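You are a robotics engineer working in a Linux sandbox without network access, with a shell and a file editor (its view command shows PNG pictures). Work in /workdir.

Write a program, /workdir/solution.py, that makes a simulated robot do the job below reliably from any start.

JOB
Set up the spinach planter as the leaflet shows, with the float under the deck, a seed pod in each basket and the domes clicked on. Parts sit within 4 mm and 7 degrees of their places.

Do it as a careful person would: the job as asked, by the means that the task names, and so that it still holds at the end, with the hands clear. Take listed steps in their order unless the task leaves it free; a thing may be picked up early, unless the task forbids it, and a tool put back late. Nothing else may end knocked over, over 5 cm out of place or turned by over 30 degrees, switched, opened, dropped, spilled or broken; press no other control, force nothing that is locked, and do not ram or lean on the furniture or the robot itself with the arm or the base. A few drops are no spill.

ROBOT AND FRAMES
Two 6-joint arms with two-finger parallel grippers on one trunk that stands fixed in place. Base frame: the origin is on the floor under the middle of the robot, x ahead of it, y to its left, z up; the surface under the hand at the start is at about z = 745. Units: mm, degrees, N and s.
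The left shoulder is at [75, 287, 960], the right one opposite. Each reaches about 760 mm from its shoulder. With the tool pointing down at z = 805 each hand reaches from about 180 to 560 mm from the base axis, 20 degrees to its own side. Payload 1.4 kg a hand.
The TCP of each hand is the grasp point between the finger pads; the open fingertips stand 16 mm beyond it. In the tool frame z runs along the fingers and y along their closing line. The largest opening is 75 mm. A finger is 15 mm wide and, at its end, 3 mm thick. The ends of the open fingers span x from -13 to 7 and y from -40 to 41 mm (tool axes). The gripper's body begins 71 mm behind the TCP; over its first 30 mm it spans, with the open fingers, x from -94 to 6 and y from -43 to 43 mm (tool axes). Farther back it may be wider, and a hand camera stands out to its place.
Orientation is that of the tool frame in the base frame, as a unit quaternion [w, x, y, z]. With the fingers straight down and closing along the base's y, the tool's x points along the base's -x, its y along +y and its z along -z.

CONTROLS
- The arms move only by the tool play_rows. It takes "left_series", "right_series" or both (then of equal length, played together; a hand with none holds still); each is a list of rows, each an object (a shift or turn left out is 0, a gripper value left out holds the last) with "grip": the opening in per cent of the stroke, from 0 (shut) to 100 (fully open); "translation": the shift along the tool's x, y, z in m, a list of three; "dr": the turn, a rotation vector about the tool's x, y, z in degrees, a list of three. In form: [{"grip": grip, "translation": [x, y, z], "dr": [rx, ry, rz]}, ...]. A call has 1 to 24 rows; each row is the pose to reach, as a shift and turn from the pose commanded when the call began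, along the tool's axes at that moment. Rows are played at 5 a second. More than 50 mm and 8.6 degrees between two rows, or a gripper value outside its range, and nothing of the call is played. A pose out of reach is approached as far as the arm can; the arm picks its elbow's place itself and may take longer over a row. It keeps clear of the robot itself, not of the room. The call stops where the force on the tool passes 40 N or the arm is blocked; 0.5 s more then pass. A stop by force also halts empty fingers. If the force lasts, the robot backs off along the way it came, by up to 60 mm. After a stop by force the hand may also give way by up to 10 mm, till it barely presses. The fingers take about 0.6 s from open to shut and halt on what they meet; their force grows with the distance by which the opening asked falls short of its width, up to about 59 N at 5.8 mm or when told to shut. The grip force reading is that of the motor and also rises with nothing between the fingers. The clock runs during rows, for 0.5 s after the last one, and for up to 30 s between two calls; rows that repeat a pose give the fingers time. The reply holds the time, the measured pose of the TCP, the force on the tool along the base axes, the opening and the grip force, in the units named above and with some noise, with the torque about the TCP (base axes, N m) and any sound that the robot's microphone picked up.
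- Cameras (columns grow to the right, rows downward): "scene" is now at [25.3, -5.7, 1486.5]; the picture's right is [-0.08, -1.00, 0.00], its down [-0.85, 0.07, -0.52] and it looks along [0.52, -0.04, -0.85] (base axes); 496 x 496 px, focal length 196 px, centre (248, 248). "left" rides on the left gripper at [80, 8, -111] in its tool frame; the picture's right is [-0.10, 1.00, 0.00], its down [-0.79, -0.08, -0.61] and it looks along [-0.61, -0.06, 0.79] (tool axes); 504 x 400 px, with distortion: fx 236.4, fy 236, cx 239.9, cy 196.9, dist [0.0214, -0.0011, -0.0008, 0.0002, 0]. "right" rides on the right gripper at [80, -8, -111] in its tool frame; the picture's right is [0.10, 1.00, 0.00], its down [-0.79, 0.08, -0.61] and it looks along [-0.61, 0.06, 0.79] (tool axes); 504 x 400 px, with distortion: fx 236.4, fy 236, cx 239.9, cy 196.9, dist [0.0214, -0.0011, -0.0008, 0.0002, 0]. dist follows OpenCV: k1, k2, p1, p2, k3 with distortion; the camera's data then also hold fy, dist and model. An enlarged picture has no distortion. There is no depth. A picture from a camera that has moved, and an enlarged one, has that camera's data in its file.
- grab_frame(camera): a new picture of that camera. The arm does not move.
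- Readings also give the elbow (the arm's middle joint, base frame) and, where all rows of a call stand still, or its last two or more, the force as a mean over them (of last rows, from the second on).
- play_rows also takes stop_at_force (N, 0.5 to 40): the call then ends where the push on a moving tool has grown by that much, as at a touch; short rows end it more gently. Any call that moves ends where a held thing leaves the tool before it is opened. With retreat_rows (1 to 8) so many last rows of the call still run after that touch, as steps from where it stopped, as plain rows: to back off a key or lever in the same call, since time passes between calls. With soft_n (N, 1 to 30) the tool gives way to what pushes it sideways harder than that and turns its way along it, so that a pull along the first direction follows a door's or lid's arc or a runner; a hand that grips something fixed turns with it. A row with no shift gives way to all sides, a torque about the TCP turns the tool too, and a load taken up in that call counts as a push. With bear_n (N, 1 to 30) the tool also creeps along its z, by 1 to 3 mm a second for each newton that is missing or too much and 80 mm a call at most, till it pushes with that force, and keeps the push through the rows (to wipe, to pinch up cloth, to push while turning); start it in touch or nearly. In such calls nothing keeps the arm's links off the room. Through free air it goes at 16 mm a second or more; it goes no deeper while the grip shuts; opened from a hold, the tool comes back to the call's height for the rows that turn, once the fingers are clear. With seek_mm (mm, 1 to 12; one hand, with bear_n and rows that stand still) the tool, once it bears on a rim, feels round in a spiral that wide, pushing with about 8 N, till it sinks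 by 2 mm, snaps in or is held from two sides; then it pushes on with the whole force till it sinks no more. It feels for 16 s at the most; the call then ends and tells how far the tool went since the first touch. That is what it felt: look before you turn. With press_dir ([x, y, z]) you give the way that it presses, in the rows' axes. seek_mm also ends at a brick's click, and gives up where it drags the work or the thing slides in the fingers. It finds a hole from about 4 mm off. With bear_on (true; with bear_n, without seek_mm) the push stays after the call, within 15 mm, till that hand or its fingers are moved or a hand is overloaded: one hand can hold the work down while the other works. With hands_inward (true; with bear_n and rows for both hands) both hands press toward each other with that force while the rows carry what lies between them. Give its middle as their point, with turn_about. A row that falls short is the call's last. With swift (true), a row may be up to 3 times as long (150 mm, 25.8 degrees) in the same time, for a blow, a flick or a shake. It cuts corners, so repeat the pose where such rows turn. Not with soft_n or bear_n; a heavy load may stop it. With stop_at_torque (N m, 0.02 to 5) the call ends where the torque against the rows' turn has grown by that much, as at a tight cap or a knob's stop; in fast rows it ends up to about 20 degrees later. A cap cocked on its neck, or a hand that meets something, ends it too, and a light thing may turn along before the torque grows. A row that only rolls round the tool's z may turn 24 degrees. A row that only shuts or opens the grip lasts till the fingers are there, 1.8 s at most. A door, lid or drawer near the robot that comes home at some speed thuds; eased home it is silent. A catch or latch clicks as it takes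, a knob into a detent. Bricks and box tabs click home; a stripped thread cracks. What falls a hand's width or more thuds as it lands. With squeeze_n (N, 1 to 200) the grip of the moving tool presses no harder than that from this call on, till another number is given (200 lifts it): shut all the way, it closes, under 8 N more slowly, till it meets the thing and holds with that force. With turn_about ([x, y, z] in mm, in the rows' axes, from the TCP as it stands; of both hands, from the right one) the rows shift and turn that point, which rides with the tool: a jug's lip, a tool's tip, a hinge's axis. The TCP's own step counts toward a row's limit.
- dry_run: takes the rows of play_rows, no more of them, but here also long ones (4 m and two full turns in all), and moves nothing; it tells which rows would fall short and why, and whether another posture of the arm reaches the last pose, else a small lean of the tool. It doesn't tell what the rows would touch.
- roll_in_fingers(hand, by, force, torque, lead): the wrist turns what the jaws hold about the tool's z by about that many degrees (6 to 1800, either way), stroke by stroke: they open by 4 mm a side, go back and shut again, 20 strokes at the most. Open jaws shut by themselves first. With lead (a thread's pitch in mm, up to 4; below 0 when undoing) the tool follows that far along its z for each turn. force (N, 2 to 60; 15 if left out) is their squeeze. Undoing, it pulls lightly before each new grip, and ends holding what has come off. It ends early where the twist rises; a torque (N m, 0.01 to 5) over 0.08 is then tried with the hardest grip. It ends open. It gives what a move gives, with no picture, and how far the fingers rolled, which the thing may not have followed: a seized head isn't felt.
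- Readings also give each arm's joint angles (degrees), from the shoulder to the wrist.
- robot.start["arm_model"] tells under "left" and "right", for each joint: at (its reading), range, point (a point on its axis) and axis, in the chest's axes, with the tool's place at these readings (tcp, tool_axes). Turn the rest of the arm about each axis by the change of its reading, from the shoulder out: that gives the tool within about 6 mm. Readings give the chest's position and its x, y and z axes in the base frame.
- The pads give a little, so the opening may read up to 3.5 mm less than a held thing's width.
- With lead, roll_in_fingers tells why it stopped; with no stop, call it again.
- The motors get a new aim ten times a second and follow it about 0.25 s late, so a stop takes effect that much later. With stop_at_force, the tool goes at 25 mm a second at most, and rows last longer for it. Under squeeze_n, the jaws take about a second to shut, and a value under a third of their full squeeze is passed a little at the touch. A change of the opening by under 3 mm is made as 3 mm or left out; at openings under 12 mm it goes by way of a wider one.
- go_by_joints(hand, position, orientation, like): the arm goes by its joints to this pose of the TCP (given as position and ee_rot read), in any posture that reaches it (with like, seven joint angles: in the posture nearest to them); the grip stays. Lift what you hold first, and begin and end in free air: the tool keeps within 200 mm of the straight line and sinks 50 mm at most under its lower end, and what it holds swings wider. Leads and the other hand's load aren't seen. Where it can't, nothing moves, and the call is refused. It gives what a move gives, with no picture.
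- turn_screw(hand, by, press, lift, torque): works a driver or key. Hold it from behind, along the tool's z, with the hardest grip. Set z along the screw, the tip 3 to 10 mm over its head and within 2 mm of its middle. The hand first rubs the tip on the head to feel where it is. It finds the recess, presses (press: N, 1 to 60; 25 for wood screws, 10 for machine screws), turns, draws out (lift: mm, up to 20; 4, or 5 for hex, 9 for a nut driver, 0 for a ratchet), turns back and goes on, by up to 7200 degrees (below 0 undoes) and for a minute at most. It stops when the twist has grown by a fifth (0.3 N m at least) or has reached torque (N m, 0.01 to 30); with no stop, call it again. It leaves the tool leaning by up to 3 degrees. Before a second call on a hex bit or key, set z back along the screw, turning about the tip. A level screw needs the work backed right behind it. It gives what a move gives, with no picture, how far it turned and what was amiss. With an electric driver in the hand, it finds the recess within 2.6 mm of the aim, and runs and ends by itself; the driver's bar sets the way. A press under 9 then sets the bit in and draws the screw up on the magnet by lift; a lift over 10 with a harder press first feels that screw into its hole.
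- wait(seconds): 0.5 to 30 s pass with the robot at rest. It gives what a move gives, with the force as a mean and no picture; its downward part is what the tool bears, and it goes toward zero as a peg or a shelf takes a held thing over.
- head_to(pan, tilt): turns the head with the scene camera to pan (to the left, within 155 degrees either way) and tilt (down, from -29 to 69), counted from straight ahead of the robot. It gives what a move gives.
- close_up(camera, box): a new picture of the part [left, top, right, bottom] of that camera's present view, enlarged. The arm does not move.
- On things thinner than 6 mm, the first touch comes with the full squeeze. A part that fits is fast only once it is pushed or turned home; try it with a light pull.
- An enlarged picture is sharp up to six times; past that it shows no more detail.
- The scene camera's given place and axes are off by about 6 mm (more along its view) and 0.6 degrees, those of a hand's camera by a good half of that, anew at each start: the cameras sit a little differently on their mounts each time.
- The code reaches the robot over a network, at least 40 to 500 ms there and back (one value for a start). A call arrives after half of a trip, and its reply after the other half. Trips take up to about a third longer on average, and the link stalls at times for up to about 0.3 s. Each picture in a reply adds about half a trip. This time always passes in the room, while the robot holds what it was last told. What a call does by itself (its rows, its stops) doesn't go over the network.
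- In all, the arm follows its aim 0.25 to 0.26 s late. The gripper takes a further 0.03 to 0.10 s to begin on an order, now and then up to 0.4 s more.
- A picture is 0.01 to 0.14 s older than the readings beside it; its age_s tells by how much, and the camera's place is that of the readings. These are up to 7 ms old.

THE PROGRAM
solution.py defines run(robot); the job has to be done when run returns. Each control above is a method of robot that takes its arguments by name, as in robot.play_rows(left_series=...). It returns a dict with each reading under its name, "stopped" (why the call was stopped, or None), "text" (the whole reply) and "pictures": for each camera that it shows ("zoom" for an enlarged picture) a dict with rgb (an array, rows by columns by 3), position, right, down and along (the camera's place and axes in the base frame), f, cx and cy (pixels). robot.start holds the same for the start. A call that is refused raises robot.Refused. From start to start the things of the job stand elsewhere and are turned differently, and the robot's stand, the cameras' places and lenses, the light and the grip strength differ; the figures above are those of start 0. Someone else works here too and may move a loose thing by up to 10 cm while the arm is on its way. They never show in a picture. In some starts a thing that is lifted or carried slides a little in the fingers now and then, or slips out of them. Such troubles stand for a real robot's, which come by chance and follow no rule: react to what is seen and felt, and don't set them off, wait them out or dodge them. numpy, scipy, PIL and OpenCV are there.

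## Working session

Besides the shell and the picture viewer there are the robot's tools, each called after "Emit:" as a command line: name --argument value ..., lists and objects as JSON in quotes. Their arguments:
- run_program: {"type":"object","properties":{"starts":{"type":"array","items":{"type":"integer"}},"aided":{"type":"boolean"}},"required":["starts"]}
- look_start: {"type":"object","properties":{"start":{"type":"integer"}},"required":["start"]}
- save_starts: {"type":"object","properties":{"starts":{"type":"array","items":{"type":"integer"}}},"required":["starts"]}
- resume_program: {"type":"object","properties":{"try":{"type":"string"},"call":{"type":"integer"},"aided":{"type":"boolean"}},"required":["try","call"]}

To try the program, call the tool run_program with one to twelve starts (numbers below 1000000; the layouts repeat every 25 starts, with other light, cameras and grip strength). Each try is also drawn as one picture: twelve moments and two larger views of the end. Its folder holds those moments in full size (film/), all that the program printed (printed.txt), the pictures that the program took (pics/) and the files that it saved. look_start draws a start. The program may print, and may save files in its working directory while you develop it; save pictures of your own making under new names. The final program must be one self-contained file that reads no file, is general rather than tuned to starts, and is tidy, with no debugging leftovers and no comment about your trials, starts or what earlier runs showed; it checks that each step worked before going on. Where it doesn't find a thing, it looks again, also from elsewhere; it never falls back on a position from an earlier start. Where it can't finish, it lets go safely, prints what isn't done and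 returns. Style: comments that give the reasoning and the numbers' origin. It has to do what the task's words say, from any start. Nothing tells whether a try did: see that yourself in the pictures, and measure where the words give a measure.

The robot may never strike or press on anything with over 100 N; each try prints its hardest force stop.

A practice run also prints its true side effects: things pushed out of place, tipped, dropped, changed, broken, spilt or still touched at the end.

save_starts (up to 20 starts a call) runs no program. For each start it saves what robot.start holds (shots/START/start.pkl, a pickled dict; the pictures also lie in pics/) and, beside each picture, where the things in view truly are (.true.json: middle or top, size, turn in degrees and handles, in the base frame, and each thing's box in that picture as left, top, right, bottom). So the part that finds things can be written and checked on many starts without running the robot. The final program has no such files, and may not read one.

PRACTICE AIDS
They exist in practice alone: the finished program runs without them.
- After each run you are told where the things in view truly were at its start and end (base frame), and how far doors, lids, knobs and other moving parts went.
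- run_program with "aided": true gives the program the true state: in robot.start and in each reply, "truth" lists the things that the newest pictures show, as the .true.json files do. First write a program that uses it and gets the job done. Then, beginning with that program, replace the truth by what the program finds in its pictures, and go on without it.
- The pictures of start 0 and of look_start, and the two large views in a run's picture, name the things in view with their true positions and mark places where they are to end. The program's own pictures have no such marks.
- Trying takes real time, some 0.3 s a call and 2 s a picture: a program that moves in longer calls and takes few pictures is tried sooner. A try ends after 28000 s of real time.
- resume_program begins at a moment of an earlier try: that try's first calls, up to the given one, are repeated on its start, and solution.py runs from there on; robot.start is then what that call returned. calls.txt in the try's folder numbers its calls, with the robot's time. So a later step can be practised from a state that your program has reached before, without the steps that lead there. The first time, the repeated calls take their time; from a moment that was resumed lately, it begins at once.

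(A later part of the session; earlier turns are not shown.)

```bash
cd /workdir; cat src/70_job.py | tail -n +331
```

```text
            tool = fit.with_doubt(np.linalg.inv(fit.prior), depth_doubt(view, T[:3, 3], 0.03))[0] @ grasp.pose
        taker.glide(backed(tool, 30))
        self.take(taker, shape, grasp, tool)
        taker.held_doubt = 4 * taker.held_doubt
        giver.held = None
        giver.grip(first.width + 14)
        giver.back_off(50)
        self.park(giver)
        return taker

    # -- placing ------------------------------------------------------------
    def orient(self, arm, seat):
        """Choose which way the held part is to face in its seat, as round ones may face any way.

        Returns the height and the opening at which to let go, or None if the hand cannot get there.
        """
        scene, held = self.scene, arm.held
        # Less reach is asked for than in planning, as the part never sits in the fingers quite as planned.
        stance = placing(arm, seat, scene.tank, [Grasp(inv(held.pose), arm.opening + 1, 0)], scene.room(), 30).best(0)
        if stance.tool is None:
            return None
        T = inv(scene.tank @ seat.pose) @ stance.tool @ held.pose
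        arm.held = Thing(held.shape, held.pose @ pose(R=T[:3, :3].T))
        return T[2, 3], stance.opening

    def tool_for(self, arm, T):
        """The tool's pose that puts the held part at T in the tank's frame."""
        return self.scene.tank @ T @ inv(arm.held.pose)

    def lookout(self, arm, seat):
        """A posture beside the seat at which the held part shows against wood; rather behind the tank,
        where a part that slips out stays on the bench."""
        view, room, solids, options = copy(arm.whole), self.scene.room(), self.scene.solids(), []
        view.pose, view.fingers = arm.mount, hand_solids(arm.opening)
        points = apply(arm.held.pose, Trace(view, arm.held.shape, arm.held.pose).points)
        for aside, along, up in product((0, 60, 80, 105, 130, -60, -80), (0, -50, 50), (HOVER, HOVER + 20)):
            tool = self.tool_for(arm, shifted(seat.gates[0], (aside, along, up)))
            q = arm.roughly(tool)
            if len(points) and arm.slack(q) > 2 and room.gaps(arm.balls(q, arm.opening)).min() > 10:
                eye = apply(tool, view.eye)
                lost = np.any([solid.hides(eye, 3 * apply(tool, points) - 2 * eye) for solid in solids], 0).mean()
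                options.append((5 * lost + (abs(aside) + abs(along)) / 100 + (aside < 0) + up / 50 + arm.strain(q) / 2, tool))
        return arm.solve(min(options, key=lambda o: o[0])[1] if options else self.tool_for(arm, shifted(seat.gates[0], HOVER * Z)))

    def miss(self, arm, T):
        """By how much the ends of the held part lie beside and above where pose T has them."""
        ends = arm.held.shape.ends
        off = apply(inv(self.scene.tank) @ arm.tool @ arm.held.pose, ends) - apply(T, ends)
        return np.hypot(off[:, 0], off[:, 1]).max(), off[:, 2].max()

    def catches(self, arm, T, allowed):
        """Lower the part to T; the soft arm stops short where it catches."""
        arm.glide(self.tool_for(arm, T), speed=6)
        if arm.held.shape in (DECK, BAR):  # a long part swings in the fingers instead
            self.oversee(arm)
        note("lower", np.round(self.miss(arm, T), 1), arm.reply[arm.hand + "_force"], off_truth(arm.held.shape, arm.tool @ arm.held.pose))  # dev
        return self.miss(arm, T)[1] > allowed

    def lower(self, arm, seat, T):
        # A dome that stops on its basket's rim, 7 mm short, slips on once it is let go or pressed.
        allowed = 4.5 + 6.5 * (seat.shape is DOME or seat.play > 5)
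        if self.catches(arm, T, allowed) or self.miss(arm, T)[0] > seat.play + 4:
            aside, short = self.miss(arm, T)
            raise Caught(f"the {seat.shape.name} ended {short:.0f} mm above and {aside:.0f} mm beside its place")

    def wiggle(self, arm, tool):
        """Two small circles, bearing on a rim with 2 or 3 N: a part drops in from 3 mm off."""
        steps = np.arange(19)
        radii = 4 * np.minimum(1, np.minimum(steps + 1, steps[::-1]) / 3)
        arm.follow([arm.solve(shifted(tool, turn(Z * 40 * k) @ X * r)) for k, r in zip(steps, radii)])
        note("wiggled", gap(tool, arm.tool), arm.held and off_truth(arm.held.shape, arm.tool @ arm.held.pose))  # dev

    def line_up(self, arm, seat, gate):
        long = seat.shape in (DECK, BAR)
        tolerance = vec(seat.play / 2, seat.play / 2, 2, 0.6 if long else 1, 1, 0.3 if long else 5)
        for _ in range(3):
            arm.settle(self.tool_for(arm, gate), arm.held.pose[:3, 3], tolerance)
            moved = self.oversee(arm)
            note("lined", np.round(self.miss(arm, gate), 1), round(moved, 1))  # dev
            if moved > 8:
                raise Trouble("the tank has been moved")
            if not 0.7 * seat.play < self.miss(arm, gate)[0] < 8:
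                break
        if self.miss(arm, gate)[0] > seat.play + 2 or self.miss(arm, gate)[1] > 5:
            raise Trouble(f"the {seat.shape.name} does not come into line")

    def place(self, arm, seat, aside):
        if not self.orient(arm, seat) and isinstance(seat.shape, Lathe):
            arm = self.hand_over(arm, seat)
        if self.orient(arm, seat):
            self.travel(arm, self.lookout(arm, seat))
            self.glance_at_held(arm)
            self.oversee(arm)
        way = self.orient(arm, seat)
        if not way:
            raise BadGrip(f"the {seat.shape.name} sits askew in the fingers")
        note("place", "q", arm.q.round(), way)  # dev
        self.insert(arm, seat._replace(pose=shifted(seat.pose, aside), gates=[shifted(T, aside) for T in seat.gates]), *way)

    def insert(self, arm, seat, drop, opening):
        """Bring the held part down through its gates, and let go `drop` mm above its seat."""
        gates = seat.gates
        self.travel(arm, arm.solve(self.tool_for(arm, shifted(gates[0], HOVER * Z))), margin=8)
        arm.glide(self.tool_for(arm, gates[0]), speed=8)
        if seat.play < 5:
            if seat.shape not in (DECK, BAR) and abs(seat.pose[0, 3]) < 50:  # these hide the tank from the hand camera
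                self.take_bearings(arm)
            self.line_up(arm, seat, gates[0])
        for above, gate in zip(gates, gates[1:]):
            self.lower(arm, seat, shifted(above, (gate - above)[2, 3] * Z))
            self.line_up(arm, seat, gate)
        if seat.rim:
            past = shifted(seat.pose, max(seat.rim - 6, drop) * Z)
            if self.catches(arm, past, 3):
                self.wiggle(arm, self.tool_for(arm, past))
            if seat.rim - 14 > drop:
                self.lower(arm, seat, shifted(seat.pose, (seat.rim - 14) * Z))
        self.lower(arm, seat, shifted(seat.pose, drop * Z))
        self.let_go(arm, opening)

    def let_go(self, arm, opening):
        """The fingers first open just a little, so that a part that was under strain stays between them."""
        self.scene.last_seen[arm.held.shape], self.scene.left, arm.held = arm.tool @ arm.held.pose, arm.burden(), None
        arm.grip(min(arm.opening + 5, opening), opening)
        arm.back_off(STANDOFF)

    def click_home(self, seat, allowed):
        """Press a dome down with shut fingertips till it clicks, which takes about 15 N.

        Returns False, without pressing, if its top stands more than `allowed` mm high: it is askew then.
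        """
        def askew():
            arm.glide(shifted(tool, -4 * Z), speed=5)
            note("touch", arm.hand, arm.q.round(), gap(tool @ pose(TIP), arm.tool @ pose(TIP)), in_tank(DOME, scene.tank @ seat.pose))  # dev
            return (apply(arm.tool, TIP) - apply(tool, TIP))[2] > allowed

        scene, top = self.scene, seat.shape.height * Z
        # At a lean of 10 degrees the push runs through the wrist's axis. The lower corner of the tips touches.
        tips = [grasp_at(top, tool_axes(0, lean), 0, abs(lean - 10) / 15, TIP) for lean in range(5, 41, 5)]
        room = scene.room()
        choices = [(tip.cost + stances.best(i).cost, arm, stances.best(i).tool) for arm in self.arms.values()
                   for stances in [Stances(arm, DOME, scene.tank @ seat.pose, tips, room, 20, [(3, 0, 0)])] for i, tip in enumerate(tips)]
        _, arm, tool = min(choices, key=lambda choice: choice[0])
        if tool is None:
            raise Trouble("no way to press the dome")
        tool = inv(scene.tank) @ shifted(tool, -3 * Z)
        self.travel(arm, arm.solve(scene.tank @ shifted(tool, 25 * Z)), 0)
        if self.oversee(arm) > 8:
            raise Trouble("the tank has been moved")
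        self.take_bearings(arm)
        tool, clicks = scene.tank @ tool, arm.clicks
        arm.glide(shifted(tool, 6 * Z), speed=8)
        arm.settle(shifted(tool, 6 * Z), TIP, vec(1.5, 1.5, 2, 3, 3, 5))
        if askew():
            self.wiggle(arm, shifted(tool, -2 * Z))
            if askew():
                arm.glide(shifted(tool, 25 * Z))
                return False
        q = arm.solve(shifted(tool, -2 * Z))
        for forces in ((4, 8, 12, 15), (18,), (21,), (24,), (27,)):
            arm.follow([q] * len(forces), push=forces)
            note("push", forces[-1], gap(tool @ pose(TIP), arm.tool @ pose(TIP)), arm.reply[arm.hand + "_force"], off_truth(seat.shape, scene.tank @ seat.pose))  # dev
            if arm.clicks > clicks:
                break
        arm.follow([q] * 3, push=np.array([2, 1, 0]) * forces[-1] / 3, rest=0)
        arm.glide(shifted(tool, 25 * Z))
        return True

    def lift_off(self, seat):
        """Take a dome that sits askew off its basket and set it down. The pod keeps it near its seat."""
        scene = self.scene
        arm, _, grasp, stance = self.plan(seat, [Thing(DOME, scene.tank @ shifted(seat.pose, 3 * Z))])
        self.travel(arm, arm.solve(backed(stance.tool, STANDOFF)), stance.opening)
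        if self.oversee(arm) > 3:
            raise Trouble("the tank has been moved")
        self.take(arm, DOME, grasp, stance.tool, 8)
        arm.glide(shifted(stance.tool, 35 * Z), speed=6)
        self.put_down(arm)

    # -- when things go wrong -----------------------------------------------
    def draw_back(self):
        """Free the hands: empty ones back along the fingers, one that holds a part upwards."""
        for arm in sorted(self.arms.values(), key=lambda arm: bool(arm.held)):
            if abs(arm.q - PARK[arm.hand]).max() > 3:
                if not arm.held and arm.opening > 3 and arm.reply[arm.hand + "_gripper_force"] > 4:
                    arm.grip(arm.opening + 14)
                up = rise_of(Thing(arm.held.shape, arm.tool @ arm.held.pose), self.scene.room()) if arm.held else 0
                if up and arm.slack(arm.roughly(shifted(arm.tool, up * Z))) > 1:
                    arm.glide(shifted(arm.tool, up * Z), speed=8)
                else:
                    arm.back_off(50)

    def put_down(self, arm):
        """Set the held part down: a long one back where it came from if that is free, others
        on a free spot of the board that is well within reach, upright if they can be."""
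        scene, shape = self.scene, arm.held.shape
        arm.local, home = np.eye(4), [self.origin] * (shape in (DECK, BAR, POST))
        axes = [self.origin[:3, :3]] if shape in (DECK, BAR) else [
            turn(Z * yaw) @ turn(Y * tilt) for tilt in POSTURES[shape][::-1 if shape is POST else 1]
            for yaw in range(0, 360, 45 if tilt % 180 else 360)]
        near = self.origin[:3, 3] if home else BASE[arm.hand] + 330 * X
        spots = sorted(apply(scene.board.pose, [(x, y, 0) for x in range(-120, 131, 50) for y in range(-330, 331, 55)]),
                       key=lambda spot: norm(spot - near))
        poses = [pose(spot - R @ shape.middle * (1, 1, 0) - (shape.balls[:, :3] @ R[2] - shape.balls[:, 3]).min() * Z, R)
                 for R in axes for spot in spots]
        room = scene.room()
        for T in home + poses:
            in_holder = T is self.origin and scene.in_holder(Thing(shape, T))
            free = in_holder or room.gaps(balls_at(T, shape.balls))[2:].min() > (2 if T is self.origin else 25)
            if free and self.letdowns_at(T[:3, 3]) < 2:
                at = inv(scene.tank) @ T
                spot = Seat(shape, at, [shifted(at, 45 * Z)], 1.7, (2, 5), 40) if in_holder else Seat(shape, at, [shifted(at, 15 * Z)], 8, (2, 5, 8))
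                way = self.orient(arm, spot)
                if way:
                    self.letdowns.append(T[:3, 3])
                    self.insert(arm, spot, *way)
                    return self.letdowns.pop()
        raise Trouble(f"no free spot for the {shape.name}")

    # -- the leaflet's steps ------------------------------------------------
    def seats(self):
        """The seats in the leaflet's order. Each is worked out from how the parts before it have come to sit."""
        def seat(shape, T, heights, play, drops, rim=None):
            return Seat(shape, T, [shifted(T, height * Z) for height in heights], play, drops, rim)

        def fitted(shape):
            return [thing.pose for thing in self.scene.fitted if thing.shape is shape]

        yield seat(FLOAT, pose((0, FLOAT_Y, FLOOR_Z)), (70, 16), 2.5, (2, 4, 7), 13)
        # The deck goes over the float's rod first, wherever that stands, and then into the tank's rim.
        rod = apply(fitted(FLOAT)[0], FLOAT.height * Z) - FLOAT_Y * Y
        yield Seat(DECK, pose(LEDGE_Z * Z), [pose(rod + 4 * Z), pose((0, 0, TANK_HEIGHT + 4))], 1.4, (0, 3), 8)
        # Each arm fills the row from its far end, so that it need not reach over what is there.
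        holes = [level(fitted(DECK)[0] @ pose(y * Y), 0) for y in HOLES_Y]
        for T in holes[::-1]:
            yield seat(BASKET, shifted(T, BASKET_Z * Z), (44,), 4, (3, 5, 7, 9))
        for T in holes[::-1]:
            yield seat(POD, shifted(T, POD_Z * Z), (55,), 4, (4, 7, 10, 13, 17, 22))
        for T in holes:
            yield seat(DOME, shifted(T, DOME_Z * Z), (22, 10), 2.2, (-2,))
        for y in (SOCKET_Y, -SOCKET_Y):
            yield seat(POST, pose((0, y, POST_Z)), (55,), 1.7, (2, 5), 50)
        left, right = (apply(T, POST.height * Z) for T in fitted(POST))
        yield seat(BAR, pose((left + right) / 2 * (1, 1, 0) + BAR_Z * Z, turn(Z * (heading(left - right) - 90))), (29,), 1.5, (2, 5))

    def carrier(self):
        return next((arm for arm in self.arms.values() if arm.held), None)

    def clicks(self):
        return sum(arm.clicks for arm in self.arms.values())

    def aim(self, seat, caught):
        """How far beside its seat a part is aimed: a dome at its basket, and any part by turns."""
        under = [thing.pose - seat.pose for thing in self.scene.fitted if thing.shape is BASKET and seat.shape is DOME]
        rounds, step = divmod(caught, len(DITHER))
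        return seat.play * DITHER[step] * (1, 2.5)[rounds % 2] + min([D[:3, 3] * (1, 1, 0) for D in under], key=norm, default=0)

    def fill(self, seat):
        """Bring a part into its seat and see that it is there, taking what happens as it comes."""
        caught, failures, presses, lifts, clicks, upset, self.tried = 0, 0, 0, 0, self.clicks(), None, []
        for _ in range(ATTEMPTS):
            try:
                if upset:
                    self.draw_back()
                    if self.carrier() and not isinstance(upset, Caught):
                        self.check()
                upset = None
                if not self.carrier():
                    thing, failures = self.check(seat), 0
                    if thing and (seat.shape is not DOME or self.clicks() > clicks):
                        return self.scene.accept(thing)
                    if thing and presses < 2 and self.click_home(seat, 3.2 + 0.6 * lifts):
                        presses += 1
                    elif thing:
                        lifts, presses = lifts + 1, 0
                        self.lift_off(seat)
                    if thing:
                        continue
                    self.scene.survey()
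                    self.pick(seat)
                    clicks, presses = self.clicks(), 0
                if failures < (6 if seat.shape is POST else 4):
                    self.place(self.carrier(), seat, self.aim(seat, caught))
                else:  # a new grip may go better
                    self.put_down(self.carrier())
            except (Trouble, ValueError) as trouble:
                print(f"{trouble}; trying again")
                dev_trace(trouble)  # dev
                caught, upset = caught + isinstance(trouble, Caught), trouble
                failures += 6 if isinstance(trouble, BadGrip) else 1
        raise Trouble(f"a {seat.shape.name} is still not in its place")

    def give_up(self):
        """Leave nothing in the fingers and the hands clear, as far as that can be done."""
        for _ in range(8):
            try:
                self.draw_back()
                while self.carrier():
                    self.put_down(self.carrier())
                for arm in self.arms.values():
                    self.park(arm)
                return
            except (Trouble, ValueError) as trouble:
                print(trouble)


def run(robot):
    job = Job(robot)
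    try:
        dev_start(job) or job.prepare()  # dev
        job.prepare()  # final
        for seat in job.seats():
            if dev_skip(job, seat):  # dev
                continue  # dev
            job.fill(seat)
        print("The planter is set up.")
    except Trouble as trouble:
        print(f"Giving up: {trouble}.")
        print("Not done:", ", ".join(shape.name for shape in job.scene.wanted) if job.scene else "everything")
        if job.scene:
            job.give_up()
```

```bash
cd /workdir; cat src/60_plan.py src/10_geometry.py
```

```text
# ---------------------------------------------------------------------------
# Choosing grasps and routes
# ---------------------------------------------------------------------------
STANDOFF = 70.0  # from this far back the hand camera sees a part past the fingers
HOVER = 18.0     # how far above its first gate a part comes in
PARK = {hand: vec(85 * SIDE[hand], -12, 100, 80, 0, 0) for hand in HANDS}  # out of the scene camera's sight
RANDOM = np.random.default_rng(0)
TRUNK = [box((-150, 90), (-90, 90), (0, 1600))] + [cone([(60, 0), (60, 990)]).at(pose(BASE[h] * (1, 1, 0))) for h in HANDS]

# A place in the planter: its pose in the tank's frame, the poses above it at which the part is
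# lined up on its way in, by how much it may be off sideways there, and from how high it may be let go.
# A tight one also has the height of the rim on which the part can catch.
Seat = namedtuple("Seat", "shape pose gates play drops rim", defaults=[None])
Stance = namedtuple("Stance", "cost tool opening")
NOWHERE = Stance(np.inf, None, None)


@lru_cache
def grasps_of(shape):
    """The grasps at which only the pads touch the part, on the way in as well."""
    room = Room(shape.solids)
    return [g for g in shape.grasps if all(room.gaps(balls_at(backed(g.pose, back), hand_balls(g.width + more))).min() > 0.5
                                           for back, more in ((0, 3), (15, 10), (35, 10)))] + shape.grasps_within


def alike(A, B):
    """Whether two grasps are much the same."""
    return norm(apply(A, PAD) - apply(B, PAD)) < 6 and angle(A[:3, 2], B[:3, 2]) < 15


class Stances:
    """Where an arm can have its tool to hold a part at pose T: by grasp, and by the part's symmetries.

    Reach is worked out for all at once and gives a lower bound of the cost; room only when asked.
    `ways` lists (height above T, play of each open finger, cost), the best first. The hand also
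    has to reach `rise` mm higher, and `back` mm back along its fingers.
    """

    def __init__(self, arm, shape, T, grasps, room, rise, ways, back=STANDOFF):
        self.arm, self.grasps, self.room, self.ways, self.known = arm, grasps, room, ways, {}
        poses = np.array([pose(R=turn(Z * spin)) for spin in shape.spins])
        self.tools = tools = T @ poses @ np.array([g.pose for g in grasps])[:, None]
        q = arm.roughly(np.array([tools, backed(tools, back), shifted(tools, rise * Z)]))
        lean, tilt = np.arccos(np.clip(-tools[..., 2, 2], -1, 1)), abs(tools[..., 2, 1])
        way = np.nan_to_num(abs(q[1] - arm.q).max(-1))
        self.bounds = arm.strain(q).max(0) + 1.5 * lean + 3 * tilt + way / 150

    def best(self, i):
        if i not in self.known:
            best = NOWHERE
            for k in np.argsort(self.bounds[i]):
                if self.bounds[i, k] >= best.cost:
                    break
                for height, play, cost in self.ways:
                    tool, opening = shifted(self.tools[i, k], height * Z), min(round(self.grasps[i].width + 2 * play), 75)
                    cost += self.bounds[i, k]
                    if cost < best.cost:
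                        best = min(best, Stance(cost + self.crowding(tool, opening, self.grasps[i].width), tool, opening),
                                   key=lambda stance: stance.cost)
            self.known[i] = best
        return self.known[i]

    def crowding(self, tool, opening, width):
        """A cost for what comes near the hand, open or shut, and near its way there."""
        balls = [self.arm.balls(self.arm.roughly(tool), opening, False), balls_at(tool, hand_balls(round(width)))]
        gaps = self.room.gaps(np.vstack(balls))
        if gaps.min() < 1.5:
            return np.inf
        way = self.room.gaps(np.vstack([balls_at(backed(tool, back), hand_balls(opening)) for back in (15, 35, STANDOFF)]))
        gaps = np.minimum(gaps, way - 1)
        return np.inf if gaps.min() < 1.5 else float((np.maximum(9 - gaps, 0) ** 2).sum() / 20)


def rise_of(thing, room):
    """How far a part has to be lifted to come clear of all that is round it."""
    balls = balls_at(thing.pose, thing.shape.balls)
    return next((up for up in (20, 35, 50, 65) if room.gaps(balls + (0, 0, up, 0)).min() > 8), 80)


def picking(arm, thing, grasps, room):
    ways = (0, 10, 0), (0, 7, 0.7), (0, 4.5, 2)
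    return Stances(arm, thing.shape, thing.pose, grasps, room, rise_of(thing, room), ways)


def placing(arm, seat, tank, grasps, room, back=STANDOFF):
    ways = [(drop, play, drop / 5 + cost) for drop in seat.drops for play, cost in ((8, 0), (4, 1))]
    rise = seat.gates[0][2, 3] - seat.pose[2, 3] + HOVER
    return Stances(arm, seat.shape, tank @ seat.pose, grasps, room, rise, ways, back)


def best_grasp(pick, place, limit=np.inf):
    """The cheapest grasp that suits both ends, as (cost, index), if there is one under the limit."""
    own = np.array([g.cost for g in pick.grasps])
    bounds, best = own + pick.bounds.min(1) + place.bounds.min(1), (limit, None)
    for i in np.argsort(bounds):
        if bounds[i] >= best[0]:
            break
        cost = own[i] + place.best(i).cost
        if cost + pick.bounds[i].min() < best[0] and cost + pick.best(i).cost < best[0]:
            best = (cost + pick.best(i).cost, i)
    return best


def apart(a, b):
    """The distance between two sets of balls."""
    return float((cdist(a[:, :3], b[:, :3]) - a[:, 3:] - b[:, 3]).min())


def second_grasps(first, place):
    """How the other hand can take a part from grasp `first` and seat it: (cost, grasp), the best first."""
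    giver = np.vstack([balls_at(backed(first.pose, back), hand_balls(round(first.width + more)))
                       for back, more in ((0, 0), (0, 14), (25, 14))])
    own, found = np.array([g.cost for g in place.grasps]), []
    for i in np.argsort(own + place.bounds.min(1))[:40]:
        grasp = place.grasps[i]
        for spin in range(0, 360, 15) if np.isfinite(place.best(i).cost) else ():
            T = pose(R=turn(Z * spin)) @ grasp.pose
            free = min(apart(giver, balls_at(backed(T, back), hand_balls(grasp.width + more)))
                       for back, more in ((0, 0), (0, 18), (25, 18)))
            if free > 3:
                found.append((own[i] + place.best(i).cost + max(12 - free, 0) / 2, grasp._replace(pose=T)))
    return sorted(found, key=lambda f: f[0])


def meeting(giver, taker, grasps, room, spot):
    """The tool poses near a spot at which one hand can take what the other holds, by one of these grasps."""
    axes = np.array([turn(Z * yaw) @ turn(Y * -lean) @ tool_axes(roll) for yaw, lean, roll in
                     product(range(-120, 121, 15), range(30, 121, 15), range(-180, 180, 20))])
    offsets = np.array(list(product((-60, 0), (-60, 0, 60), (0, 50))))
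    gives = np.tile(np.eye(4), (len(offsets), len(axes), 1, 1))
    gives[..., :3, :3], gives[..., :3, 3] = axes, spot + offsets[:, None]
    costs = giver.strain(giver.roughly(np.array([gives, backed(gives, 50)]))).max(0) + np.linalg.norm(offsets, axis=1)[:, None] / 60
    gives, costs, best = gives[np.isfinite(costs)], costs[np.isfinite(costs)], (np.inf,)
    costs = costs + abs(giver.roughly(gives)[:, 3:]).max(1) / 60
    for own, grasp in grasps[:12]:
        takes = gives @ giver.held.pose @ grasp.pose
        q = taker.roughly(np.array([takes, backed(takes, STANDOFF)]))
        total = own + costs + taker.strain(q).max(0) + np.nan_to_num(abs(q[0, :, 3:]).max(1)) / 60
        for k in np.argsort(total)[:60]:
            if total[k] >= best[0]:
                break
            a = np.vstack([giver.balls(giver.roughly(backed(gives[k], back)), 75) for back in (0, 50)])
            b = taker.balls(q[0, k], 75)
            if room.gaps(np.vstack([a, b])).min() > 25 and apart(giver.link_balls(giver.roughly(gives[k])), b) > 20 \
                    and apart(taker.link_balls(q[0, k]), a) > 20:
                best = total[k], gives[k], grasp
    if len(best) == 1:
        raise BadGrip(f"no place for the hands to pass the {giver.held.shape.name}")
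    return best[1:]


def route(arm, goal, opening, room, margin):
    """Corners in joint space from where the arm is to `goal`, `margin` mm clear of the room if it can.

    The ways are straight, have either end raised and drawn in, or make a random detour; the shortest is
    tried first. Less clearance counts as extra length, and so does the height at which a part is carried.
    """
    def gap_at(q):
        return room.gaps(arm.balls(q, opening)).min()

    def raised(q):
        T = forward(arm.hand, q)
        inward = unit((BASE[arm.hand] - T[:3, 3]) * (1, 1, 0))
        moves = ((30, 0), (60, 0), (100, 0), (70, 15), (120, 40), (180, 90), (20, 90), (80, 170), (220, 170))
        found = inverse(arm.hand, np.array([shifted(T, up * Z + back * inward) for up, back in moves]))
        return [q] + [np.clip(f, low + 3, high - 3) for f in found if not np.isnan(f).any()]

    def clear(corners, margin):
        path = arm.paced(corners, 15)
        need = np.minimum(ends[0] + 2 * np.arange(len(path)), ends[1] + 2 * np.arange(len(path))[::-1]) - 2
        order = np.argsort(np.arange(len(path)) % 5, kind="stable")  # coarse first, to fail early
        return all(gap_at(path[i]) >= min(need[i], margin) for i in order)

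    def near(q):
        return np.clip(q + RANDOM.normal((0, -10, 5, 0, 0, 0), (10, 12, 15, 20, 20, 20)), low + 5, high - 5)

    start, (low, high) = arm.angles, arm.limits
    ends = gap_at(start), gap_at(goal)
    # Where an end is in a tight spot, the freest postures near it are tried as well.
    firsts, lasts = (raised(q) + sorted((near(q) for _ in range(40 * (free < 5))), key=gap_at)[-4:]
                     for q, free in zip((start, goal), ends))
    ways = [[start, a, b, goal] for a in firsts for b in lasts]
    ways += [[start, a, near((a + b) / 2), b, goal] for _, a, b, _ in RANDOM.choice(ways, 150)]
    lengths = [abs(np.diff(way, axis=0)).sum(0) @ vec(3, 3, 2, 1, 1, 0.3) + 100 * len(way)
               + (arm.held and 1.5 * max(forward(arm.hand, q)[2, 3] for q in way[1:-1]) or 0) for way in ways]
    choices = [(length + extra, share, way) for length, way in zip(lengths, ways)
               for share, extra in ((1, 0), (0.6, 150), (0.25, 2000))]
    for _, share, way in sorted(choices, key=lambda choice: choice[0]):
        if clear(way, share * margin):
            return way
    raise Trouble(f"no clear route for the {arm.hand} arm")
from collections import namedtuple
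from copy import copy
from functools import lru_cache
from itertools import combinations, product

import cv2
import numpy as np
from scipy.linalg import eigh
from scipy.spatial import ConvexHull
from scipy.spatial.distance import cdist
from scipy.spatial.transform import Rotation

# ---------------------------------------------------------------------------
# Rigid geometry. A pose is a 4 x 4 matrix; lengths are mm, angles degrees.
# ---------------------------------------------------------------------------
X, Y, Z = np.eye(3)
HANDS = ("left", "right")
OTHER = {"left": "right", "right": "left"}
SIDE = {"left": 1.0, "right": -1.0}


def vec(*values):
    return np.array(values, float)


def norm(v):
    return float(np.linalg.norm(v))


def unit(v):
    return np.asarray(v, float) / max(norm(v), 1e-12)


def turn(rotvec):
    """Rotation matrix of a rotation vector in degrees."""
    return cv2.Rodrigues(np.radians(np.asarray(rotvec, float)))[0]


def rotvec(R):
    return Rotation.from_matrix(R[:3, :3]).as_rotvec(degrees=True)


def angle(a, b):
    return float(np.degrees(np.arctan2(norm(np.cross(a, b)), np.dot(a, b))))


def swing(a, b):
    """The least rotation that takes direction a to direction b."""
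    axis = np.cross(a, b)
    if norm(axis) < 1e-9:
        axis = np.cross(a, X if abs(a[0]) < 0.9 else Y)
    return turn(unit(axis) * angle(a, b))


def pose(p=(0, 0, 0), R=None):
    T = np.eye(4)
    T[:3, 3] = p
    if R is not None:
        T[:3, :3] = R
    return T


def inv(T):
    return pose(-T[:3, :3].T @ T[:3, 3], T[:3, :3].T)


def apply(T, points):
    return np.asarray(points, float) @ T[:3, :3].T + T[:3, 3]


def shifted(T, d):
    T = T.copy()
    T[..., :3, 3] += d
    return T


def backed(T, mm):
    """A tool pose drawn back along its fingers."""
    return shifted(T, -mm * T[..., :3, 2])


def nudged(T, step):
    """T shifted by step[:3] and turned about its own origin by step[3:], in base axes."""
    return pose(T[:3, 3] + step[:3], turn(step[3:]) @ T[:3, :3])


def gap(A, B):
    """The step that nudges pose A to pose B."""
    return np.r_[B[:3, 3] - A[:3, 3], rotvec(B[:3, :3] @ A[:3, :3].T)]


def heading(v):
    return float(np.degrees(np.arctan2(v[1], v[0])))


def tool_axes(yaw, lean=0.0):
    """Fingers down, then leant about their closing line so that they point towards `yaw`."""
    return turn(Z * yaw) @ turn(Y * -lean) @ np.diag([-1.0, 1.0, -1.0])


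# ---------------------------------------------------------------------------
# Arm kinematics, read off robot.start["arm_model"]. Both arms are described
# alike by six angles: base yaw, shoulder, elbow, wrist pitch, wrist yaw, roll.
# ---------------------------------------------------------------------------
BASE = {hand: vec(60, 300 * SIDE[hand], 960) for hand in HANDS}
SHOULDER_OUT, UPPER_ARM = 20.0, 264.0
FOREARM, FOREARM_BEND = float(np.hypot(245, 60)), float(np.degrees(np.arctan2(60, 245)))
WRIST, HAND_LENGTH, TCP_OFFSET = 74.0, 166.3, 44.0
LOWEST = vec(-140, -80, 16, -88, -88, -118)
HIGHEST = vec(140, 118, 175, 88, 88, 118)


def links(hand, q):
    """The frames after each of the six joints, and last the tool's pose."""
    frames = [pose(BASE[hand], turn(Z * q[0]))]
    for offset, spin in (((SHOULDER_OUT, 0, 0), Y * q[1]), ((0, 0, UPPER_ARM), Y * q[2]),
                         ((-60, 0, 245), Y * q[3]), ((0, 0, WRIST), X * q[4]),
                         ((0, 0, 0), Z * q[5]), ((TCP_OFFSET, 0, HAND_LENGTH), Z * 0)):
        frames.append(frames[-1] @ pose(offset, turn(spin)))
    return frames


def forward(hand, q):
    return links(hand, q)[-1]


def inverse(hand, T):
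    """The joint angles (elbow up) for one tool pose or an array of them; NaN where the arm is too short."""
    wrist = T[..., :3, 3] - TCP_OFFSET * T[..., :3, 0] - HAND_LENGTH * T[..., :3, 2] - BASE[hand]
    yaw = np.arctan2(wrist[..., 1], wrist[..., 0])
    c, s = np.cos(yaw)[..., None], np.sin(yaw)[..., None]
    ahead, aside = c * T[..., 0, :3] + s * T[..., 1, :3], c * T[..., 1, :3] - s * T[..., 0, :3]
    pitch = np.arctan2(ahead[..., 2], T[..., 2, 2]) % (2 * np.pi)
    out = np.hypot(wrist[..., 0], wrist[..., 1]) - SHOULDER_OUT - WRIST * np.sin(pitch)
    up = wrist[..., 2] - WRIST * np.cos(pitch)
    c = (out ** 2 + up ** 2 - UPPER_ARM ** 2 - FOREARM ** 2) / (2 * UPPER_ARM * FOREARM)
    bend = np.arccos(np.where(abs(c) <= 1, c, np.nan))
    shoulder = np.arctan2(out, up) - np.arctan2(FOREARM * np.sin(bend), UPPER_ARM + FOREARM * c)
    elbow = bend + np.radians(FOREARM_BEND)
    side, roll = -np.arcsin(np.clip(aside[..., 2], -1, 1)), np.arctan2(aside[..., 0], aside[..., 1])
    return np.degrees(np.stack([yaw, shoulder, elbow, pitch - shoulder - elbow, side, roll], -1))


def tool_of(reply, hand):
    w, x, y, z = reply[hand + "_ee_rot"]
    return pose(reply[hand + "_position"], Rotation.from_quat([x, y, z, w]).as_matrix())
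```

```bash
cd /workdir; cat src/55_stock.py
```

```text
def shift_of_ends(A, B):
    """How far the ends of the planter would move from one pose to another."""
    return float(np.linalg.norm(apply(A, BAR.ends) - apply(B, BAR.ends), axis=1).max())


class Scene:
    """What stands where: the tank with what is fitted in it, and the parts that wait."""

    def __init__(self, robot):
        self.head = head = Head(robot)
        self.wanted = [FLOAT, DECK] + 4 * [BASKET, POD, DOME] + 2 * [POST] + [BAR]
        self.fitted = []  # the parts in the planter, with poses in the tank's frame
        self.loose = []   # the parts that wait
        self.left = []    # the solids of a part that was just let go, till the next look
        fit = find_long_part(head.look(corners((250, -380, BOARD_Z), (650, 330, 830))), TANK, TANK_HEIGHT, [BOARD_Z], range(-12, 13, 3))
        if fit.support < 0.6:
            fit = find_long_part(head.look(None), TANK, TANK_HEIGHT, [BOARD_Z], range(-45, 46, 3))
        view = head.look(apply(fit.pose, corners((-50, -185, 0), (240, 185, 70))))
        fit = Fit(view, TANK, level(fit.pose, BOARD_Z), spread((20, 20, 8), (0.6, 0.6, 4)), fit.pose)
        if fit.support < 0.6:
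            raise Trouble("the tank is not in sight")
        self.tank = level(fit.pose, BOARD_Z)
        head.anchor(fit.pose, self.tank)
        view.pose = head.correction @ view.given
        self.last_seen = {}
        for shape, foot in ((DECK, BOARD_Z + 10), (BAR, BOARD_Z)):  # the deck comes on two 10 mm blocks
            view.blockers = self.assembly()
            self.last_seen[shape] = level(find_long_part(view, shape, shape.height, [foot], range(-9, 10, 3)).pose, foot)
        dev_frame(self)  # dev
        views = self.wide_views()
        self.board, self.clutter = Board(views, self.tank @ pose(90 * X)), []  # the tank comes at the board's front
        self.tank_then = self.tank  # where it stood when the board was last found
        spots = [self.board.pose @ pose((x, y, 0)) for x in (-100, 100) for y in range(-400, 401, 100)]
        self.holder = Thing(HOLDER, level(find_holder(views[2], spots, HOLDER.holes).pose, BOARD_Z))
        self.list_long_parts(view, views[2])
        for wide in views:
            self.clutter += Search(wide, self.board, self.solids() + self.clutter).clutter()
        self.list_round_parts(views)

    def assembly(self, tank=TANK.solids):
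        return [solid.at(self.tank) for solid in sum((thing.solids for thing in self.fitted), tank)]

    def solids(self, without=(), tank=TANK.solids):
        return sum((thing.solids for thing in self.loose + [self.holder] if thing not in without), self.assembly(tank))

    def before(self, thing):
        """The solids that may hide a loose part: the board too, if the part is down on the bench."""
        return self.solids(without=[thing]) + self.board.solids[1:] * bool(thing.points[:, 2].min() < BOARD_Z - 8)

    def room(self, without=(), more=(), clutter_back=0):
        clutter = [solid.at(pose(clutter_back * X)) for solid in self.clutter]
        return Room(self.board.solids + TRUNK + clutter + self.left + self.solids(without, TANK.walls) + list(more))

    def in_holder(self, thing):
        return thing.shape is POST and Room(self.holder.solids).gaps(balls_at(thing.pose, POST.balls))[0] < -3

    def planter(self):
        """The tank and its deck as one shape, which the other parts in it hide here and there."""
        members = [(TANK, np.eye(4))] + [(thing.shape, thing.pose) for thing in self.fitted if thing.shape is DECK]
        return Group(members, [solid for thing in self.fitted if thing.shape is not DECK for solid in thing.solids])

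    def wide_views(self):
        return [self.head.look(corners((180, low, BENCH_Z), (720, low + 560, 800))) for low in (180, -280, -740)]

    def tank_view(self, more=np.zeros((0, 3))):
        tall = any(thing.shape is POST for thing in self.fitted) or DOME not in self.wanted
        return self.head.look(np.vstack([apply(self.tank, corners((-50, -185, 0), (50, 185, 250 if tall else 120))), more]))

    # -- the long parts ------------------------------------------------------
    def trace_up(self, view, shape, height, T, feet):
        """The pose of a long part that stood at T: there still, or wherever it has got to; None if not in sight.

        feet lists the levels on which it may stand; with more than one, it may also lie askew.
        """
        fit = Fit(view, shape, T, spread((3, 3, 0.2), (0.05, 0.05, 1)))
        note("trace", height, round(fit.support, 2), round(fit.weakest, 2), fit.count, gap(T, fit.pose))  # dev
        if fit.weakest > 0.35:
            return fit.pose
        wide = self.head.look(np.vstack([at[:3, 3] + corners((-170, -300, 0), (170, 300, 60)) for at in (T, self.tank)]))
        wide.blockers = view.blockers
        anew = find_long_part(wide, shape, height, feet, heading(T[:3, 0]) + np.arange(-36, 37, 3)).pose
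        fit = self.closer(shape, height, anew, np.eye(4), feet, view.blockers)
        if shape is BAR and fit.weakest < 0.7:
            anew = find_fallen_bar(wide, T).pose @ inv(BAR.fallen)
            fit = max(fit, self.closer(BAR, height, anew, BAR.fallen, feet, view.blockers), key=lambda f: f.support + f.weakest)
        return fit.pose if fit.support > 0.6 else None

    def closer(self, shape, height, T, posture, feet, blockers):
        """The best fit of a long part in an enlarged picture, near T @ posture."""
        view = self.head.look(apply(T, corners((-50, -190, 0), (50, 190, height))), 8)
        view.blockers, ray, reaches = blockers, unit(T[:3, 3] - view.eye), (8, 6, 4, 2.5, 2)
        # One picture tells little about distance: so each level is tried, on the same line of sight.
        starts = [level(shifted(T, ray * (z - T[2, 3]) / ray[2]), z) @ posture for z in feet]
        fits = [Fit(view, shape, start, spread((5, 5, 0.2), (0.05, 0.05, 2)), reaches=reaches) for start in starts]
        fit, free = max(fits, key=lambda f: f.weakest), Fit(view, shape, T @ posture, spread(8, (3, 8, 3)), reaches=reaches)
        fit = free if len(feet) > 1 and free.weakest > fit.weakest + 0.1 else fit
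        keep("moved", view, TANK if isinstance(shape, Group) else shape, fit.pose)  # dev
        note("MOVED", height, [round(f.weakest, 2) for f in fits + [free]], round(fit.support, 2), fit.pose[:3, 3], rotvec(fit.pose), shape is BAR and off_truth(BAR, fit.pose))  # dev
        return fit

    def find_tank(self, view):
        """Bring the tank's pose up to date, as it is loose; returns how far it has moved."""
        T = self.trace_up(view, self.planter(), TANK_HEIGHT, self.tank, [BOARD_Z])
        if T is None:
            raise Trouble("the tank is not in sight")
        moved = shift_of_ends(self.tank, T)
        # A view that an arm partly hides is good to about half a millimetre only.
        if moved > 1 or not view.blockers:
            self.tank = level(T, BOARD_Z)
        return moved

    def find_board(self, views):
        """If the tank has moved, the board may have gone with it, and all that stands on it."""
        if shift_of_ends(self.tank_then, self.tank) > 5:
            old, along = self.board.pose, self.tank @ inv(self.tank_then)
            self.board = max((Board(views, guess) for guess in (old, along @ old)), key=lambda board: board.plainness)
            self.tank_then, along = self.tank, self.board.pose @ inv(old)
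            note("BOARD", gap(old, self.board.pose), round(self.board.plainness, 2))  # dev
            if shift_of_ends(old, self.board.pose) > 4:
                self.holder = Thing(HOLDER, along @ self.holder.pose)
                self.last_seen = {shape: along @ T for shape, T in self.last_seen.items()}

    def list_long_parts(self, view, side_view):
        self.loose = []
        for shape in (DECK, BAR):
            if shape in self.wanted:
                view.blockers = self.solids() if shape is BAR else []
                feet = [BENCH_Z, BOARD_Z] + [BOARD_Z + 10, BOARD_Z + TANK_HEIGHT] * (shape is DECK)
                T = self.trace_up(view, shape, shape.height, self.last_seen[shape], feet)
                if T is not None:
                    self.last_seen[shape] = T
                    self.loose.append(Thing(shape, T))
        posts = self.posts_in(side_view, self.holder.pose)
        if len(posts) < self.wanted.count(POST):  # perhaps the holder has been moved
            view = self.head.look(apply(self.holder.pose, corners((-130, -170, 0), (130, 170, 200))))
            spots = [self.holder.pose @ pose((0, y, 0), turn(Z * yaw)) for y in (-100, 0, 100) for yaw in (-12, 0, 12)]
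            fits = [find_holder(view, spots, holes) for holes in [HOLDER.holes] + [[hole] for hole in HOLDER.holes]]
            T = level(max(fits, key=lambda f: f.count * f.support).pose, BOARD_Z)
            note("HOLDER", gap(self.holder.pose, T), [(f.count, round(f.support, 2)) for f in fits])  # dev
            if len(self.posts_in(view, T)) > len(posts):
                self.holder, posts = Thing(HOLDER, T), self.posts_in(view, T)
        self.loose += posts

    def posts_in(self, view, holder):
        """The posts mirror the wood, so few of their edges show. But an empty hole is nearly black:
        1.3 darker than the block in log units, where a post's foot is 0.4 darker."""
        view.blockers, posts = self.solids(without=[self.holder]) + placed(HOLDER, holder), []
        for T in holder @ HOLDER.holes:
            hole, block = (np.median(logs(view.colours(view.project(apply(T, circle(40 * Z, r, ANY)[:, :3]))))[:, 0])
                           for r in (3, 14))
            fit = Fit(view, POST, T, spread((1, 1, 0.2), 1), reaches=(4, 3, 2))
            note("hole", round(fit.support, 2), round(hole - block, 2))  # dev
            if fit.support > 0.4 and hole - block > -0.75:
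                posts.append(Thing(POST, T))
        return posts

    # -- the round parts -----------------------------------------------------
    def sought(self):
        """The kinds of round part that may lie about."""
        missing = self.wanted.count(POST) > sum(thing.shape is POST for thing in self.loose)
        return [shape for shape in (FLOAT, BASKET, POD, DOME) if shape in self.wanted] + [POST] * missing

    def search(self, view, sought=None):
        """The round parts that a view shows on the wood, each with its quality."""
        tall = [thing for thing in self.loose if thing.shape in (DECK, BAR, POST) and thing is not sought]
        view.blockers = self.solids(without=[thing for thing in self.loose if thing not in tall])
        found = Search(view, self.board, view.blockers + self.clutter).all(self.sought() + ([sought.shape] if sought else []))
        return [(Thing(shape, T), quality) for shape, T, quality in found]

    def list_round_parts(self, views):
        for thing, quality in sorted(sum((self.search(view) for view in views), []), key=lambda f: -f[1]):
            if quality > 0.63 and all(norm(thing.middle - other.middle) > 22 for other in self.loose):
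                self.loose.append(thing)
                note("survey", round(quality, 2), off_truth(thing.shape, thing.pose))  # dev

    def merge(self, thing):
        """Take in a part as a hand camera saw it, in place of what was listed there."""
        self.loose = [other for other in self.loose if norm(thing.middle - other.middle) > 22] + [thing]

    # -- checking ------------------------------------------------------------
    def mouth(self, view, seat):
        """The log colour of a basket's mouth against the green of the deck before it, and how much
        brighter than that its middle is."""
        def colours(xs, ys, z):
            return logs(view.colours(view.project(apply(self.tank, vec(*seat.pose[:2, 3], z) + list(product(xs, ys, [0]))))))

        top, deck = POD_Z + POD.height, np.median(colours((-26, -23, -20), (-28, -24, 24, 28), LEDGE_Z + DECK_THICKNESS)[:, 1])
        ring = np.median(colours((-7, -4, 4, 7), (-7, -4, 4, 7), top), 0)
        return ring - deck, colours(range(-4, 5), range(-4, 5), top)[:, 1].max() - ring[1]

    def refit(self, view, thing):
        """The fit of a part that sits level in the planter, near its pose in the tank's frame."""
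        others = [solid for other in self.fitted if other is not thing for solid in other.solids]
        view.blockers = [solid.at(self.tank) for solid in TANK.walls + others]
        tilt = 0.05 if thing.shape in (DECK, BAR) else 1
        return Fit(view, thing.shape, self.tank @ thing.pose, spread((2, 2, 0.3), (tilt, tilt, 1)), reaches=(5, 3, 2, 2))

    def seated(self, view, seat):
        """The part as it sits in its seat, in the tank's frame; None if the picture does not show it there."""
        shape, T = seat.shape, self.tank @ seat.pose
        if shape in (POD, DOME):
            # Their edges are faint here, but colours tell. The mouth's red is -1.4 if it is empty and -0.4
            # with a pod, whose seed is 0.7 brighter; its blue is -0.75 then, and 0.1 under a dome.
            (red, _, blue), seed = self.mouth(view, seat)
            note("seated", shape.name, np.round([red, blue, seed], 2).tolist(), "TRUE", in_tank(shape, T))  # dev
            there = blue > -0.35 if shape is DOME else red > -0.85 and blue < -0.35 and seed > 0.35
            return Thing(shape, seat.pose) if there else None
        fit = self.refit(view, Thing(shape, seat.pose))
        # What has caught on a rim stands 8 mm or more too high there, and so appears 4 mm farther off.
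        aside = np.linalg.norm((apply(fit.pose, shape.ends) - apply(T, shape.ends))[:, :2], axis=1).max()
        keep("seated", view, shape, fit.pose)  # dev
        note("seated", shape.name, round(fit.support, 2), round(fit.weakest, 2), fit.count, round(fit.surprise, 1), gap(T, fit.pose), round(aside, 1), "TRUE", in_tank(shape, fit.pose))  # dev
        # An empty seat shows up to 0.4 of a round part's edges; a long one that is askew keeps most of its own.
        shows = fit.support > 0.7 and fit.weakest > 0.25 if shape in (DECK, BAR) else fit.support > 0.55
        return Thing(shape, inv(self.tank) @ fit.pose) if shows and aside < (2.5 if shape is DECK else 3.8) else None

    def check(self, seat=None):
        """Look at the planter, the arms being out of sight; returns the part that sits in the seat, if one does."""
        view, self.left = self.tank_view(), []
        self.find_tank(view)
        # Baskets have 2 mm of play in the deck, and a dome has to meet its basket where that is now.
        for i, thing in enumerate(self.fitted):
            if seat and seat.shape is DOME and thing.shape is BASKET and abs(thing.pose[1, 3] - seat.pose[1, 3]) < 20:
                fit = self.refit(view, thing)
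                note("basket", round(fit.support, 2), gap(self.tank @ thing.pose, fit.pose), in_tank(BASKET, fit.pose))  # dev
                if fit.support > 0.75:
                    self.fitted[i] = Thing(BASKET, level(inv(self.tank) @ fit.pose, BASKET_Z))
        return seat and self.seated(view, seat)

    def accept(self, thing):
        self.fitted.append(thing)
        self.wanted.remove(thing.shape)

    def survey(self):
        """List the parts that wait, the arms being out of sight."""
        views = self.wide_views()
        self.find_board(views)
        self.list_long_parts(views[1], views[2])
        self.list_round_parts(views)
```

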